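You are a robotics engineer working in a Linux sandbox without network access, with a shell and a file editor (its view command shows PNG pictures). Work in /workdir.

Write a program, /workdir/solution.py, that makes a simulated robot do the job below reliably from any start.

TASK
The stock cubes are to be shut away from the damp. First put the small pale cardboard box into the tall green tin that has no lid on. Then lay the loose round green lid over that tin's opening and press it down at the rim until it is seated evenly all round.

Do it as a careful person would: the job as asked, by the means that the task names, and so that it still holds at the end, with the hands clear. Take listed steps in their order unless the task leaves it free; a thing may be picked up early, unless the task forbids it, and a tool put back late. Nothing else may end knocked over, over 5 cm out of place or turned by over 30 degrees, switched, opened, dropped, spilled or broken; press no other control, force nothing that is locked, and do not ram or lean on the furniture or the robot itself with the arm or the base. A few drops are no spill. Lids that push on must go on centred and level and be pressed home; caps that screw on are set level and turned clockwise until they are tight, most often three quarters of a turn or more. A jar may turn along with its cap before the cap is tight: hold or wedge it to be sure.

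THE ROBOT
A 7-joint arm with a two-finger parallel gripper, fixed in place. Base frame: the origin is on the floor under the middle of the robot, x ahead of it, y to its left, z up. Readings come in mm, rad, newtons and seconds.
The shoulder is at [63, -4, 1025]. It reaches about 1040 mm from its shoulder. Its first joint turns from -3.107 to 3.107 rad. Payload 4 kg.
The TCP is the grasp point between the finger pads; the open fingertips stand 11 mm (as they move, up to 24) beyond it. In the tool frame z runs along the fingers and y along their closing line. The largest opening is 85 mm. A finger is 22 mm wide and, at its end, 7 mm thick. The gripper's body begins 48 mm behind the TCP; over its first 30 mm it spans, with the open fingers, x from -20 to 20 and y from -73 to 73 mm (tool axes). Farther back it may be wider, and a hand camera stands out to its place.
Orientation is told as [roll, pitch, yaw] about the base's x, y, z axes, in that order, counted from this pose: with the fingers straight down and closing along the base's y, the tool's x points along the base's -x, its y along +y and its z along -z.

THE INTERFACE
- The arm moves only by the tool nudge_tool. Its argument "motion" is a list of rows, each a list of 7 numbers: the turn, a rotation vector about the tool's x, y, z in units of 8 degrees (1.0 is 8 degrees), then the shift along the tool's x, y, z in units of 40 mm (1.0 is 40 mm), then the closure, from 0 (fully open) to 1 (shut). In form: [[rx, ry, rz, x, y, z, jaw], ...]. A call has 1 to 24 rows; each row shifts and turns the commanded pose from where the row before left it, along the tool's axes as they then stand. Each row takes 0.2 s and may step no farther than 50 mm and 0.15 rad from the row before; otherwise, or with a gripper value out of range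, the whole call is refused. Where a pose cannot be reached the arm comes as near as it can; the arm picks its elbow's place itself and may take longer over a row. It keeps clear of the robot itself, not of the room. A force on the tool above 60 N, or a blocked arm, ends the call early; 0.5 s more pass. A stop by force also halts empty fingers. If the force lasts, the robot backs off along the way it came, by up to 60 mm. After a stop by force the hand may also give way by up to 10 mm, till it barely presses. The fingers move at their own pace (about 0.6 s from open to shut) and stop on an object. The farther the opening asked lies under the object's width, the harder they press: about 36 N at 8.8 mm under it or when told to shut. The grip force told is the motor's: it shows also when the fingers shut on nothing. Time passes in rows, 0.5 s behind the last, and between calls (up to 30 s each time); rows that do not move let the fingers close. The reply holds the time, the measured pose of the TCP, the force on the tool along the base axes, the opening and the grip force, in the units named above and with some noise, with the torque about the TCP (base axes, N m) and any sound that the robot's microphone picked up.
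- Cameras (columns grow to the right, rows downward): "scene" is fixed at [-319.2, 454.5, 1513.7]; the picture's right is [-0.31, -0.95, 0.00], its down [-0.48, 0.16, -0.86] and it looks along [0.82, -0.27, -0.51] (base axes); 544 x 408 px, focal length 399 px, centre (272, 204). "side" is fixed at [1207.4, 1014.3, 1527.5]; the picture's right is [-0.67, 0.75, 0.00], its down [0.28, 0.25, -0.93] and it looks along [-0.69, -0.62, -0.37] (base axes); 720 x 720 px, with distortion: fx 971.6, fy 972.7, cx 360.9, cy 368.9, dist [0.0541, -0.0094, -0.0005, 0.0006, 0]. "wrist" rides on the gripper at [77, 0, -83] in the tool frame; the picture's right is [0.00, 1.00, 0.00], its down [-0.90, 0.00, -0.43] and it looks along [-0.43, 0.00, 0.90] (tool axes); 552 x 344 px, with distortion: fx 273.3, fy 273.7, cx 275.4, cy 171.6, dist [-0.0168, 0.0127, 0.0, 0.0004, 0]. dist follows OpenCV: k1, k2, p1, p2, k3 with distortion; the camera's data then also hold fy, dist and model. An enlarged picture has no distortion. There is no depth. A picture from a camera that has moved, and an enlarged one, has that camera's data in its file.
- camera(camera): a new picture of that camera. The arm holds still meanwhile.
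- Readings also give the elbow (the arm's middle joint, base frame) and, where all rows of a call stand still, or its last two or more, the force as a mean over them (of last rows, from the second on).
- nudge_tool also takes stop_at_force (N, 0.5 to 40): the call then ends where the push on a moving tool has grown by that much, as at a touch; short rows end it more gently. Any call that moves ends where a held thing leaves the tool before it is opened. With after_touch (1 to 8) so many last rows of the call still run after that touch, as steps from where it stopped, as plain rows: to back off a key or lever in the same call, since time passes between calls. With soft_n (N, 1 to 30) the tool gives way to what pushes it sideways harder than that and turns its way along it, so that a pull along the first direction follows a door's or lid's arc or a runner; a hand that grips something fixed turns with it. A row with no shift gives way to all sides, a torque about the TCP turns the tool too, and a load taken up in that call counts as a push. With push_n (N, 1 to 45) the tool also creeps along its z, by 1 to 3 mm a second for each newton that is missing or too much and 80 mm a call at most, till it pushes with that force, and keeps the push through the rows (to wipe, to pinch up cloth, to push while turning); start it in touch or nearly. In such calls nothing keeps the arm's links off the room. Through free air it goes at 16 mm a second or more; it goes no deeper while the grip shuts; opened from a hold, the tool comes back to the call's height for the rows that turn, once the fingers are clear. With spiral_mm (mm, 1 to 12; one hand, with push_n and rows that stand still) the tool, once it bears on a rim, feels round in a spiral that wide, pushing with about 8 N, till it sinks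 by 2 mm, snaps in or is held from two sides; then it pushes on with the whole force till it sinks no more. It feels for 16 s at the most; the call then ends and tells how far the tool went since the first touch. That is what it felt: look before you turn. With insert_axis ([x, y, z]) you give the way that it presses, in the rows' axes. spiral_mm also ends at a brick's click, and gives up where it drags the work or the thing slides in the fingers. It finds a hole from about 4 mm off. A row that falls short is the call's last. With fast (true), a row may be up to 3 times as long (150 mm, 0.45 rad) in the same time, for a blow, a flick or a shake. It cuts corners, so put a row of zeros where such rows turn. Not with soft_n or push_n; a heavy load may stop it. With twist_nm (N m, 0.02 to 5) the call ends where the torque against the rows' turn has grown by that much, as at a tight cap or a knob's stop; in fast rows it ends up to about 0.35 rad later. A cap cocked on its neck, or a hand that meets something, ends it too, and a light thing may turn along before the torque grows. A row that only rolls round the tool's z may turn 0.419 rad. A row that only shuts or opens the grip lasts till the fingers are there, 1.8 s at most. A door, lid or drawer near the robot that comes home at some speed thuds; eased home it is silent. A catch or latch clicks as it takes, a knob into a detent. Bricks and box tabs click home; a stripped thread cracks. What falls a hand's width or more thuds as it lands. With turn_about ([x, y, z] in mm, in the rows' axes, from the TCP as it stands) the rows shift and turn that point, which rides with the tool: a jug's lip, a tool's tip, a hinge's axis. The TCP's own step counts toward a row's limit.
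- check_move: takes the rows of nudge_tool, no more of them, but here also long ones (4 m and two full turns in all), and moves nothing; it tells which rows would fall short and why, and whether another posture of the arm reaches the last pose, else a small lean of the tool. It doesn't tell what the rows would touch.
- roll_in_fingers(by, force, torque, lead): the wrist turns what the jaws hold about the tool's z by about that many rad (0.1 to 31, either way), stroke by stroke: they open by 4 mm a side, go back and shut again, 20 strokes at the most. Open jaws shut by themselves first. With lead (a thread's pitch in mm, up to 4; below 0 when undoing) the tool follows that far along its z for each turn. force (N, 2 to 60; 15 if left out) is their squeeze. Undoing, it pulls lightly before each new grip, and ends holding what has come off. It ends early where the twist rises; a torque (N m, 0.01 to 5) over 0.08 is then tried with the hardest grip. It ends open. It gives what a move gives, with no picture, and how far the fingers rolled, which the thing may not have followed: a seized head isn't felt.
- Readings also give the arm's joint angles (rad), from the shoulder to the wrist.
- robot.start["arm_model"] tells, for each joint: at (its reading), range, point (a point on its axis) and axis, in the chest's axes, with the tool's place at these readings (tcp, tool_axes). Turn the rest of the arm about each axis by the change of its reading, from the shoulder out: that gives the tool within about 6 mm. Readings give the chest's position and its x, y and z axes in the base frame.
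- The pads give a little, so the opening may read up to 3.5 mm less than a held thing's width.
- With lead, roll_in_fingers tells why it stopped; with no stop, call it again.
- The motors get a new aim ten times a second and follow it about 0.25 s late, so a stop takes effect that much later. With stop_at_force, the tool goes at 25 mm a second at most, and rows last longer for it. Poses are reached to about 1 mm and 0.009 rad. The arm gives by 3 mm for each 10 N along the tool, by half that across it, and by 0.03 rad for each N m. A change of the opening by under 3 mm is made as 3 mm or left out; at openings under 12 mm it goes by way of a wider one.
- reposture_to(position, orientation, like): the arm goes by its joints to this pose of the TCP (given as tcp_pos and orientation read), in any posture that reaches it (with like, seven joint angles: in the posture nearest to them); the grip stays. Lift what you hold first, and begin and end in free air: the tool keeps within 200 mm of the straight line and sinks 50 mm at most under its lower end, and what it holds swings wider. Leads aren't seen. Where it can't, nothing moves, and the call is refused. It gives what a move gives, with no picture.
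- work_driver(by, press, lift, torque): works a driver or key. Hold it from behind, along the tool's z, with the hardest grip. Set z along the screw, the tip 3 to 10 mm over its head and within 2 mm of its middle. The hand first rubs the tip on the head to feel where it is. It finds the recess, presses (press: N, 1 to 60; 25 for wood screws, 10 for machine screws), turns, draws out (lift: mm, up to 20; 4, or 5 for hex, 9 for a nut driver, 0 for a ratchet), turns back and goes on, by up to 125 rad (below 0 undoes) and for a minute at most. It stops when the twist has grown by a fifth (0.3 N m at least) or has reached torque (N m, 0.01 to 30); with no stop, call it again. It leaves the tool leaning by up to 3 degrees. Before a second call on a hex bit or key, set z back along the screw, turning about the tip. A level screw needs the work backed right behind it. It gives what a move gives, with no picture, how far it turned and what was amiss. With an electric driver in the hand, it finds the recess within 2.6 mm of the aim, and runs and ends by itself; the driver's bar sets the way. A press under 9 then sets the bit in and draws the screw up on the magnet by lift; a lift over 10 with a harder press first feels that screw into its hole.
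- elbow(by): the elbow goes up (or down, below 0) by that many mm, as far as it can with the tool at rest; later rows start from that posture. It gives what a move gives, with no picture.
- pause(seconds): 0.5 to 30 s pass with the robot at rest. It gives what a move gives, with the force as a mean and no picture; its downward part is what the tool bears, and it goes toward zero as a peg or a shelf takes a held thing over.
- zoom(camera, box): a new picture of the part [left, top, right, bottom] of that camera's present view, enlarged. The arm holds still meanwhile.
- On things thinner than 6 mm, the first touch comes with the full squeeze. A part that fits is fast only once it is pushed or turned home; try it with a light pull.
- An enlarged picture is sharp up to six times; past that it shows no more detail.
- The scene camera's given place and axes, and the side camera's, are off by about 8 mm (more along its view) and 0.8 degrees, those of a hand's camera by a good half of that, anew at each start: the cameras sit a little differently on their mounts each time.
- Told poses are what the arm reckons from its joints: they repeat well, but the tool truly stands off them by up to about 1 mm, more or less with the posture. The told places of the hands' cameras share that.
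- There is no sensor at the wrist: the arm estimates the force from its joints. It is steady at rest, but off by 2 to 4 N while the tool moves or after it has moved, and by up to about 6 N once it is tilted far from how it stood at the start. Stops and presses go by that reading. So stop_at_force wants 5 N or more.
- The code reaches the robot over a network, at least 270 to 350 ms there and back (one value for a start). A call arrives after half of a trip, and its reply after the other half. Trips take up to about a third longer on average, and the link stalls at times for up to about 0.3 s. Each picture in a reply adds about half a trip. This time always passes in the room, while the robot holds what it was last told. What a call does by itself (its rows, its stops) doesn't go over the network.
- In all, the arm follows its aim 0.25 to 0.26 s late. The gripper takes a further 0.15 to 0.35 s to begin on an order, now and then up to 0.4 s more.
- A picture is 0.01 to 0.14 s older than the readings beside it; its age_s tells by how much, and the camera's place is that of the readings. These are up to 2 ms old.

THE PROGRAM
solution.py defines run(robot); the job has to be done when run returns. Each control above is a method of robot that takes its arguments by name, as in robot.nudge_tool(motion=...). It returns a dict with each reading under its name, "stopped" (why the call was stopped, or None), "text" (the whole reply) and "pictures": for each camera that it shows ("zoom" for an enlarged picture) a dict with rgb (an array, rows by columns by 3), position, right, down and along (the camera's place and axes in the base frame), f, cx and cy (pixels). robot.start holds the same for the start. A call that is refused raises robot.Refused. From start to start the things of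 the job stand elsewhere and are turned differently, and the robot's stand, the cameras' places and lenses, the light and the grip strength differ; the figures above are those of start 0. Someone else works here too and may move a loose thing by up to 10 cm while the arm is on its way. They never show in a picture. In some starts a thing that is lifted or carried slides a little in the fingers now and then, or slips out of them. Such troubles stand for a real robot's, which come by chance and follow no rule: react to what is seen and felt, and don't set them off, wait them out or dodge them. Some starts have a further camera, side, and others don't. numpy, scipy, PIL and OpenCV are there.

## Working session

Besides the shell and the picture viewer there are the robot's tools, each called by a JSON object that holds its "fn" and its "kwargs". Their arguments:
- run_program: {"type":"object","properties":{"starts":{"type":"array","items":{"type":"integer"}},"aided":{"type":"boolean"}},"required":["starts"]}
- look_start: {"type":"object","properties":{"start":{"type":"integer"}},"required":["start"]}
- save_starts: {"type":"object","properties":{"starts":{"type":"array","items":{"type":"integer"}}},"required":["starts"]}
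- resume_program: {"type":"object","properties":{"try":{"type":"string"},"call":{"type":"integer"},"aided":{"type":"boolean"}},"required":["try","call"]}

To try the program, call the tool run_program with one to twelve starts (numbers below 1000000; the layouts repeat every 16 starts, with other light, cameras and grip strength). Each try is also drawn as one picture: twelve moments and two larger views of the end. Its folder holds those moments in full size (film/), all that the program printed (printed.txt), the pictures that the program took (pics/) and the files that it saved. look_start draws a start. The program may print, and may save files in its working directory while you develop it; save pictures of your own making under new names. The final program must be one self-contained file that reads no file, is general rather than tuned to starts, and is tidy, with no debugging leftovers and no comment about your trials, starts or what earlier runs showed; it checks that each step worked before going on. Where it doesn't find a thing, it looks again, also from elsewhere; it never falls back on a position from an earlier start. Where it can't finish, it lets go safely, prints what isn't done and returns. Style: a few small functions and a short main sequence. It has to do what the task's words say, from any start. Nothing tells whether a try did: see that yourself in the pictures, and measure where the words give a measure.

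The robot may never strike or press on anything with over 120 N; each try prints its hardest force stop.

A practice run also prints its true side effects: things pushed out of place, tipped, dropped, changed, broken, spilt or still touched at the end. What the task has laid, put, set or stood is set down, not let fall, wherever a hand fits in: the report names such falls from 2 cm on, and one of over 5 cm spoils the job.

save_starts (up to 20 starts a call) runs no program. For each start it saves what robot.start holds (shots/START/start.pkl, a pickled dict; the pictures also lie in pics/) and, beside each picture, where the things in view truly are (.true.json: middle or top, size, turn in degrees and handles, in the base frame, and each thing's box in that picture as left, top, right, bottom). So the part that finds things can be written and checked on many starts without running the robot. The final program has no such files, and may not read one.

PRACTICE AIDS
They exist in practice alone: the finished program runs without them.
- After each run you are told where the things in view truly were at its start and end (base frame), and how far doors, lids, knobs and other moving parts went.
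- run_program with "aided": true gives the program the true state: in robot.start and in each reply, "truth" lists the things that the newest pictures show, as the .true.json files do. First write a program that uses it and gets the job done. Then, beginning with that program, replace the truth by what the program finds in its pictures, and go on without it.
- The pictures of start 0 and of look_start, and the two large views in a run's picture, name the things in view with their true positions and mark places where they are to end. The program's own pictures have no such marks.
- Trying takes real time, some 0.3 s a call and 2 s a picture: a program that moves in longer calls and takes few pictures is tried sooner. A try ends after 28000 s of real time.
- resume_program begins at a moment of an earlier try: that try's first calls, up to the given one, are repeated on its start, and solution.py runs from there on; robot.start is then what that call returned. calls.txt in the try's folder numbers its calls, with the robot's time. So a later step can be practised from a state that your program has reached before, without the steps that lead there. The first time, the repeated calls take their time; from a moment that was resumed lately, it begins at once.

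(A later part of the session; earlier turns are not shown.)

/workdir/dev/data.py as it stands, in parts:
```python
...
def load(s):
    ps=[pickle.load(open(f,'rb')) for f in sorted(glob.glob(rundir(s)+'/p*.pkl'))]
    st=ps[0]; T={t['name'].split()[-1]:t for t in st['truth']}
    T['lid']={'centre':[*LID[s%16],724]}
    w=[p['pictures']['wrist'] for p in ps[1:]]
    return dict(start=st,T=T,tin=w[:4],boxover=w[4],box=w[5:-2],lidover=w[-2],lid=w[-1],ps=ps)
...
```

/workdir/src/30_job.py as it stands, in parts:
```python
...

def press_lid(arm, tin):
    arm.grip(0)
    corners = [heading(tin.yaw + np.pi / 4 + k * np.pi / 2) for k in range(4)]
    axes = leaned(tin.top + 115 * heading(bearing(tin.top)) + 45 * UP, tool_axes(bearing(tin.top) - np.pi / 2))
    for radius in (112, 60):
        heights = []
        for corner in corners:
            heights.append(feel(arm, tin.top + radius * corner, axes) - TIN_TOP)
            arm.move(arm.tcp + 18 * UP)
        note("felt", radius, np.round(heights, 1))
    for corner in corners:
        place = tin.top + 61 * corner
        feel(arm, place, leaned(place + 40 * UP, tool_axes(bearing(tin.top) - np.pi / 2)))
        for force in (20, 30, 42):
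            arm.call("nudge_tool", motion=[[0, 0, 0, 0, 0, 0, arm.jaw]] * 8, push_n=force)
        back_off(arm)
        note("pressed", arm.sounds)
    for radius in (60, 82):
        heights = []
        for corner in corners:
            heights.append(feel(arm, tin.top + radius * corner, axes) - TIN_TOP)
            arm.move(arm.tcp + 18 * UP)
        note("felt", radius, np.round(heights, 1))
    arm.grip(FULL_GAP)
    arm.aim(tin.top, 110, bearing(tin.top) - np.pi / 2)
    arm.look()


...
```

```bash
cd /workdir && for s in 032_start17 032_start18 032_start23 032_start26 032_start27 032_start30 031_start28; do echo == $s; grep -v '^   #' runs/$s/log.txt | grep -m1 -B6 -A3 'heard: snap' | sed -E 's/J \[[^]]*\]//; s/stopped in row ([0-9]+).*/stop \1/; s/press_lid//; s/nudge//' | cut -c1-200; done
```

```text
== 032_start17
97 191.0 /move  {'motion': 1} [509.7, 335.8, 1105.1] [0.068, -0.006, -0.916] F [2.9, 0.2, -1.0] gap 0.0 16.8   
98 192.4 /feel/move  {'motion': 3} [428.6, 362.2, 1108.8] [0.003, 0.0, -0.913] F [1.3, -1.6, -0.7] gap 0.0 17.1   
99 197.0 /feel/touch  {'motion': 20, 'stop_at_force': 6} [429.0, 361.4, 1088.0] [0.002, 0.002, -0.913] F [0.9, 0.0, 1.2] gap 0.0 13.9  stop 19
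100 199.4   {'motion': 8, 'push_n': 20} [428.9, 361.6, 1086.1] [0.018, -0.002, -0.913] F [-0.4, -1.2, 20.4] gap 0.0 14.2   
101 201.8   {'motion': 8, 'push_n': 30} [428.8, 361.6, 1086.0] [0.025, -0.002, -0.913] F [-1.1, -1.9, 29.2] gap 0.0 14.0   
102 204.2   {'motion': 8, 'push_n': 42} [428.8, 361.4, 1085.8] [0.033, 0.003, -0.913] F [-1.7, -5.1, 41.8] gap 0.0 13.6   
103 205.7 /back_off  {'motion': 3} [429.5, 362.2, 1092.4] [0.003, 0.002, -0.912] F [2.1, -0.3, 0.4] gap 0.0 16.7   ['heard: snap']
104 207.2 /feel/move  {'motion': 3} [404.8, 278.2, 1107.9] [-0.002, 0.0, -0.913] F [0.8, 0.3, -1.3] gap 0.0 16.8   
105 211.6 /feel/touch  {'motion': 19, 'stop_at_force': 6} [406.2, 279.6, 1086.3] [-0.003, 0.0, -0.913] F [1.6, -1.6, -0.6] gap 0.0 14.0  stop 18
106 214.3   {'motion': 8, 'push_n': 20} [406.0, 279.5, 1085.9] [0.009, 0.0, -0.913] F [-0.5, -4.0, 20.1] gap 0.0 14.1   
== 032_start18
96 184.8 /move  {'motion': 1} [451.3, 267.1, 1109.4] [0.202, 0.0, -0.801] F [-2.5, -0.7, -0.3] gap 0.0 19.9   
97 186.5 /feel/move  {'motion': 4} [560.6, 381.1, 1107.0] [0.199, 0.0, -0.801] F [-1.6, -0.8, 1.0] gap 0.0 20.2   
98 190.6 /feel/touch  {'motion': 19, 'stop_at_force': 6} [560.4, 380.7, 1091.5] [0.201, 0.0, -0.801] F [-0.4, -2.2, 1.1] gap 0.0 19.9  stop 16
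99 191.8 /move  {'motion': 1} [561.0, 380.9, 1108.6] [0.201, 0.0, -0.801] F [-1.4, -0.9, 0.6] gap 0.0 20.1   
100 193.5 /feel/move  {'motion': 4} [448.3, 437.8, 1107.9] [0.2, -0.002, -0.796] F [-2.0, -1.3, -0.5] gap 0.0 20.6   
101 197.7 /feel/touch  {'motion': 19, 'stop_at_force': 6} [447.9, 438.4, 1088.6] [0.201, 0.0, -0.794] F [-2.6, -0.8, 3.2] gap 0.0 19.8  stop 17
102 198.7 /move  {'motion': 1} [448.1, 438.2, 1105.5] [0.199, 0.0, -0.794] F [-2.2, -1.6, 1.0] gap 0.0 20.2   ['heard: snap']
103 200.2 /feel/move  {'motion': 3} [389.1, 377.4, 1107.5] [0.203, 0.0, -0.794] F [-3.5, -0.5, 0.4] gap 0.0 20.2   
104 204.8 /feel/touch  {'motion': 19, 'stop_at_force': 6} [388.6, 377.9, 1088.5] [0.204, 0.0, -0.795] F [-1.3, -1.3, 1.0] gap 0.0 20.5  stop 18
105 205.9 /move  {'motion': 1} [389.0, 377.7, 1106.3] [0.204, 0.0, -0.795] F [-2.1, -1.3, 0.0] gap 0.0 20.3   
== 032_start23
124 245.2 /back_off  {'motion': 3} [349.5, 312.4, 1102.1] [-0.002, -0.001, -0.683] F [1.4, -0.8, -0.7] gap 0.0 35.0   
125 246.7 /feel/move  {'motion': 3} [425.2, 357.9, 1107.6] [-0.005, 0.002, -0.682] F [1.4, -1.0, 2.4] gap 0.0 35.2   
126 250.8 /feel/touch  {'motion': 19, 'stop_at_force': 6} [424.0, 359.0, 1089.3] [-0.002, 0.0, -0.684] F [2.7, -0.7, 4.3] gap 0.0 33.5  stop 16
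127 253.3   {'motion': 8, 'push_n': 20} [423.9, 358.9, 1087.1] [0.009, 0.0, -0.684] F [2.4, -2.3, 21.0] gap 0.0 33.9   
128 255.7   {'motion': 8, 'push_n': 30} [423.8, 358.9, 1087.0] [0.016, 0.0, -0.684] F [2.0, -3.4, 30.2] gap 0.0 34.3   
129 258.2   {'motion': 8, 'push_n': 42} [423.7, 358.8, 1086.6] [0.023, -0.005, -0.684] F [1.0, -4.8, 42.0] gap 0.0 33.6   
130 259.7 /back_off  {'motion': 3} [423.3, 358.4, 1097.4] [0.0, 0.005, -0.684] F [2.5, -0.2, 1.2] gap 0.0 35.4   ['heard: snap']
131 261.2 /feel/move  {'motion': 3} [378.1, 430.8, 1107.8] [-0.003, -0.004, -0.688] F [2.2, -1.5, 1.3] gap 0.0 35.0   
132 265.8 /feel/touch  {'motion': 19, 'stop_at_force': 6} [378.2, 430.8, 1087.1] [-0.002, -0.002, -0.688] F [1.9, -0.3, 1.9] gap 0.0 34.3  stop 18
133 266.9 /move  {'motion': 1} [378.2, 431.1, 1104.7] [-0.002, -0.002, -0.686] F [1.4, -0.4, -0.5] gap 0.0 35.3   
== 032_start26
86 158.5 /move  {'motion': 1} [430.4, 164.6, 1109.7] [-0.002, 0.0, -0.926] F [0.8, 0.5, -1.5] gap 0.0 20.3   
87 160.1 /feel/move  {'motion': 4} [544.2, 275.5, 1107.3] [-0.002, 0.0, -0.936] F [2.6, 0.4, -1.2] gap 0.0 20.4   
88 164.1 /feel/touch  {'motion': 19, 'stop_at_force': 6} [544.1, 275.7, 1091.7] [0.002, 0.0, -0.935] F [4.0, -0.5, 0.1] gap 0.0 20.7  stop 16
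89 165.1 /move  {'motion': 1} [544.5, 276.3, 1108.9] [0.002, 0.0, -0.935] F [0.9, 0.0, 2.5] gap 0.0 20.2   
90 166.7 /feel/move  {'motion': 4} [433.1, 337.3, 1108.6] [0.005, -0.004, -0.929] F [2.9, -0.7, -1.5] gap 0.0 20.2   
91 171.2 /feel/touch  {'motion': 20, 'stop_at_force': 6} [432.5, 337.5, 1088.8] [0.004, -0.002, -0.929] F [2.1, 0.9, 0.1] gap 0.0 15.2  stop 18
92 172.2 /move  {'motion': 1} [433.2, 337.9, 1106.5] [0.004, -0.002, -0.929] F [3.8, 1.7, 0.7] gap 0.0 20.2   ['heard: snap']
93 173.6 /feel/move  {'motion': 3} [371.5, 278.5, 1107.9] [-0.002, 0.005, -0.929] F [2.2, -0.1, 1.5] gap 0.0 20.0   
94 178.0 /feel/touch  {'motion': 19, 'stop_at_force': 6} [371.8, 279.2, 1088.9] [0.0, 0.005, -0.929] F [2.6, -1.5, 1.0] gap 0.0 15.8  stop 17
95 179.0 /move  {'motion': 1} [371.4, 278.5, 1106.6] [0.002, 0.005, -0.929] F [1.4, 0.9, -1.2] gap 0.0 20.3   
== 032_start27
96 194.6 /feel/move  {'motion': 3} [606.7, 347.2, 1107.8] [0.156, 0.008, -1.065] F [0.4, -0.2, -0.7] gap 0.0 18.2   
97 198.7 /feel/touch  {'motion': 19, 'stop_at_force': 6} [607.1, 347.0, 1090.9] [0.156, 0.008, -1.065] F [-0.8, 0.3, 0.7] gap 0.0 19.2  stop 16
98 201.1   {'motion': 8, 'push_n': 20} [609.5, 346.3, 1088.8] [0.173, 0.005, -1.066] F [-3.0, -3.8, 19.0] gap 0.0 14.8   
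99 203.6   {'motion': 8, 'push_n': 30} [610.4, 346.0, 1088.1] [0.182, 0.007, -1.066] F [-5.3, -6.5, 28.9] gap 0.0 14.9   
100 206.1   {'motion': 8, 'push_n': 42} [611.3, 345.5, 1088.1] [0.194, 0.009, -1.068] F [-7.2, -9.4, 41.2] gap 0.0 14.7   
101 207.5 /back_off  {'motion': 3} [607.7, 347.9, 1088.8] [0.156, 0.009, -1.065] F [0.6, -0.1, 0.1] gap 0.0 18.8   
102 209.1 /feel/move  {'motion': 3} [534.7, 306.5, 1107.7] [0.006, 0.004, -1.072] F [1.1, -0.5, -1.3] gap 0.0 18.6   ['heard: snap']
103 213.3 /feel/touch  {'motion': 19, 'stop_at_force': 6} [534.9, 307.4, 1087.8] [0.004, 0.004, -1.072] F [-0.3, 0.3, 1.4] gap 0.0 15.2  stop 17
104 215.8   {'motion': 8, 'push_n': 20} [534.1, 307.4, 1087.3] [0.016, 0.004, -1.072] F [-3.1, -1.0, 19.3] gap 0.0 14.6   
105 218.2   {'motion': 8, 'push_n': 30} [533.9, 307.3, 1087.2] [0.027, 0.004, -1.072] F [-4.0, -1.4, 29.6] gap 0.0 15.3   
== 032_start30
100 202.4 /move  {'motion': 1} [378.8, 392.5, 1106.8] [0.052, 0.007, -0.8] F [0.0, 1.4, -1.3] gap 0.0 18.9   
101 203.9 /feel/move  {'motion': 3} [369.4, 308.1, 1108.5] [0.045, 0.0, -0.799] F [-0.2, 1.3, -0.4] gap 0.0 19.9   
102 208.4 /feel/touch  {'motion': 20, 'stop_at_force': 6} [369.0, 307.6, 1089.1] [0.044, -0.002, -0.799] F [-0.3, 0.2, 1.5] gap 0.0 19.3  stop 18
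103 209.5 /move  {'motion': 1} [369.3, 308.0, 1106.1] [0.044, -0.002, -0.798] F [0.2, 0.6, -0.8] gap 0.0 19.7   
104 211.7 /feel/move  {'motion': 3} [452.4, 298.5, 1108.3] [0.052, -0.004, -0.806] F [0.0, 0.3, 0.5] gap 0.0 19.3   
105 216.2 /feel/touch  {'motion': 19, 'stop_at_force': 6} [453.2, 299.2, 1089.2] [0.051, -0.004, -0.806] F [-0.6, 0.6, 1.1] gap 0.0 19.1  stop 17
106 217.3 /move  {'motion': 1} [453.3, 299.0, 1106.7] [0.052, -0.004, -0.807] F [-0.1, 0.1, -1.5] gap 0.0 19.5   ['heard: snap']
107 219.6 /feel/move  {'motion': 3} [463.9, 383.4, 1108.6] [0.049, 0.002, -0.798] F [0.2, 0.0, -1.3] gap 0.0 19.3   
108 223.9 /feel/touch  {'motion': 20, 'stop_at_force': 6} [462.4, 384.4, 1089.3] [0.049, 0.002, -0.798] F [0.2, 0.3, 1.6] gap 0.0 19.2  stop 17
109 225.1 /move  {'motion': 1} [461.6, 384.6, 1107.3] [0.049, 0.003, -0.798] F [0.0, 0.8, -0.7] gap 0.0 19.8   
== 031_start28
94 190.6 /move  {'motion': 1} [421.8, 356.8, 1106.3] [0.079, 0.0, -0.906] F [0.4, -1.2, 0.0] gap 0.0 32.9   
95 192.0 /feel/move  {'motion': 3} [412.6, 272.3, 1108.2] [0.082, 0.0, -0.906] F [-1.0, 1.4, 0.1] gap 0.0 32.8   
96 196.0 /feel/touch  {'motion': 19, 'stop_at_force': 6} [412.7, 272.8, 1088.6] [0.079, -0.002, -0.906] F [2.0, -2.2, 2.8] gap 0.0 33.0  stop 16
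97 197.0 /move  {'motion': 1} [412.4, 272.8, 1107.0] [0.08, 0.0, -0.906] F [0.5, -0.4, -1.8] gap 0.0 32.6   
98 198.3 /feel/move  {'motion': 3} [497.6, 262.8, 1107.1] [0.079, 0.002, -0.913] F [-1.5, -0.2, 0.6] gap 0.0 33.2   
99 202.6 /feel/touch  {'motion': 19, 'stop_at_force': 6} [496.2, 264.4, 1088.6] [0.08, 0.0, -0.913] F [-0.2, -1.3, 2.7] gap 0.0 32.8  stop 17
100 203.6 /move  {'motion': 1} [496.4, 264.7, 1105.7] [0.08, 0.0, -0.913] F [0.5, -1.2, -1.0] gap 0.0 33.1   ['heard: snap']
101 204.9 /feel/move  {'motion': 3} [505.4, 347.9, 1107.5] [0.077, -0.002, -0.913] F [0.3, -0.9, 0.1] gap 0.0 32.9   
102 209.3 /feel/touch  {'motion': 19, 'stop_at_force': 6} [505.7, 347.4, 1088.4] [0.08, 0.0, -0.913] F [-0.7, 0.6, 1.7] gap 0.0 33.0  stop 18
103 211.1 /move  {'motion': 1} [505.8, 347.5, 1107.6] [0.08, 0.0, -0.913] F [0.1, -0.6, -1.4] gap 0.0 32.7   
```

```bash
cd /workdir && cat dev/mont.py dev/data.py; python - <<'EOF'
import pickle,glob,cv2,numpy as np
ims=[]
for d in ['032_start16','032_start17','032_start18','032_start23','032_start26','032_start27','032_start30','031_start28']:
    for f in sorted(glob.glob(f'runs/{d}/p*.pkl')):
        l=pickle.load(open(f,'rb'))
        if l.get('where','').endswith('lay_lid/look') and l['finger_gap']>80:
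            ims.append(l['pictures']['wrist']['rgb']); print(f)
while len(ims)%3: ims.append(ims[0]*0)
M=np.vstack([np.hstack(ims[i:i+3]) for i in range(0,len(ims),3)])
cv2.imwrite('/tmp/m.png',M[:,:,::-1])
EOF
```

```text
import sys,cv2,numpy as np
d,cols,w=sys.argv[1],int(sys.argv[2]),int(sys.argv[3])
ims=[]
for n in sys.argv[4:]:
    im=cv2.imread(f'{d}/{n}.png' if not n.endswith('.png') else n)
    if im is None: continue
    im=cv2.resize(im,(w,int(im.shape[0]*w/im.shape[1])),interpolation=cv2.INTER_AREA); cv2.putText(im,n[-28:],(3,14),0,0.5,(0,0,255),1); ims.append(im)
rows=[]
for i in range(0,len(ims),cols):
    r=ims[i:i+cols]; h=max(x.shape[0] for x in r)
    row=np.zeros((h,w*cols,3),np.uint8)
    for j,x in enumerate(r): row[:x.shape[0],j*w:(j+1)*w]=x
    rows.append(row)
cv2.imwrite('m.png',np.vstack(rows))
import pickle, glob, os, numpy as np, cv2
LID={0:(290,502),1:(219,573),2:(255,537),3:(219,502),4:(255,467),5:(219,502),6:(219,573),7:(219,573),8:(325,537),9:(325,537),10:(219,502),11:(325,537),12:(255,537),13:(255,467),14:(219,573),15:(255,537)}
def rundir(s): return f'runs/028_start{s}' if os.path.exists(f'runs/028_start{s}') else f'runs/027_start{s}'
def load(s):
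    ps=[pickle.load(open(f,'rb')) for f in sorted(glob.glob(rundir(s)+'/p*.pkl'))]
    st=ps[0]; T={t['name'].split()[-1]:t for t in st['truth']}
    T['lid']={'centre':[*LID[s%16],724]}
    w=[p['pictures']['wrist'] for p in ps[1:]]
    return dict(start=st,T=T,tin=w[:4],boxover=w[4],box=w[5:-2],lidover=w[-2],lid=w[-1],ps=ps)
def montage(ims,cols,w=None,out='m.png',labels=None):
    o=[]
    for i,im in enumerate(ims):
        if im.ndim==2: im=np.dstack([im]*3)
        im=np.clip(im,0,255).astype(np.uint8)[:,:,::-1].copy()
        if w: im=cv2.resize(im,(w,int(im.shape[0]*w/im.shape[1])),interpolation=cv2.INTER_AREA)
        if labels: cv2.putText(im,str(labels[i]),(3,14),0,0.5,(0,0,255),1)
        o.append(im)
    W=max(x.shape[1] for x in o); rows=[]
    for i in range(0,len(o),cols):
        r=o[i:i+cols]; row=np.zeros((max(x.shape[0] for x in r),W*cols,3),np.uint8)
        for j,x in enumerate(r): row[:x.shape[0],j*W:j*W+x.shape[1]]=x
        rows.append(row)
    cv2.imwrite(out,np.vstack(rows))
runs/032_start16/p071.pkl
runs/032_start17/p072.pkl
runs/032_start18/p086.pkl
runs/032_start23/p075.pkl
runs/032_start26/p076.pkl
runs/032_start27/p070.pkl
runs/032_start30/p084.pkl
runs/031_start28/p078.pkl
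```

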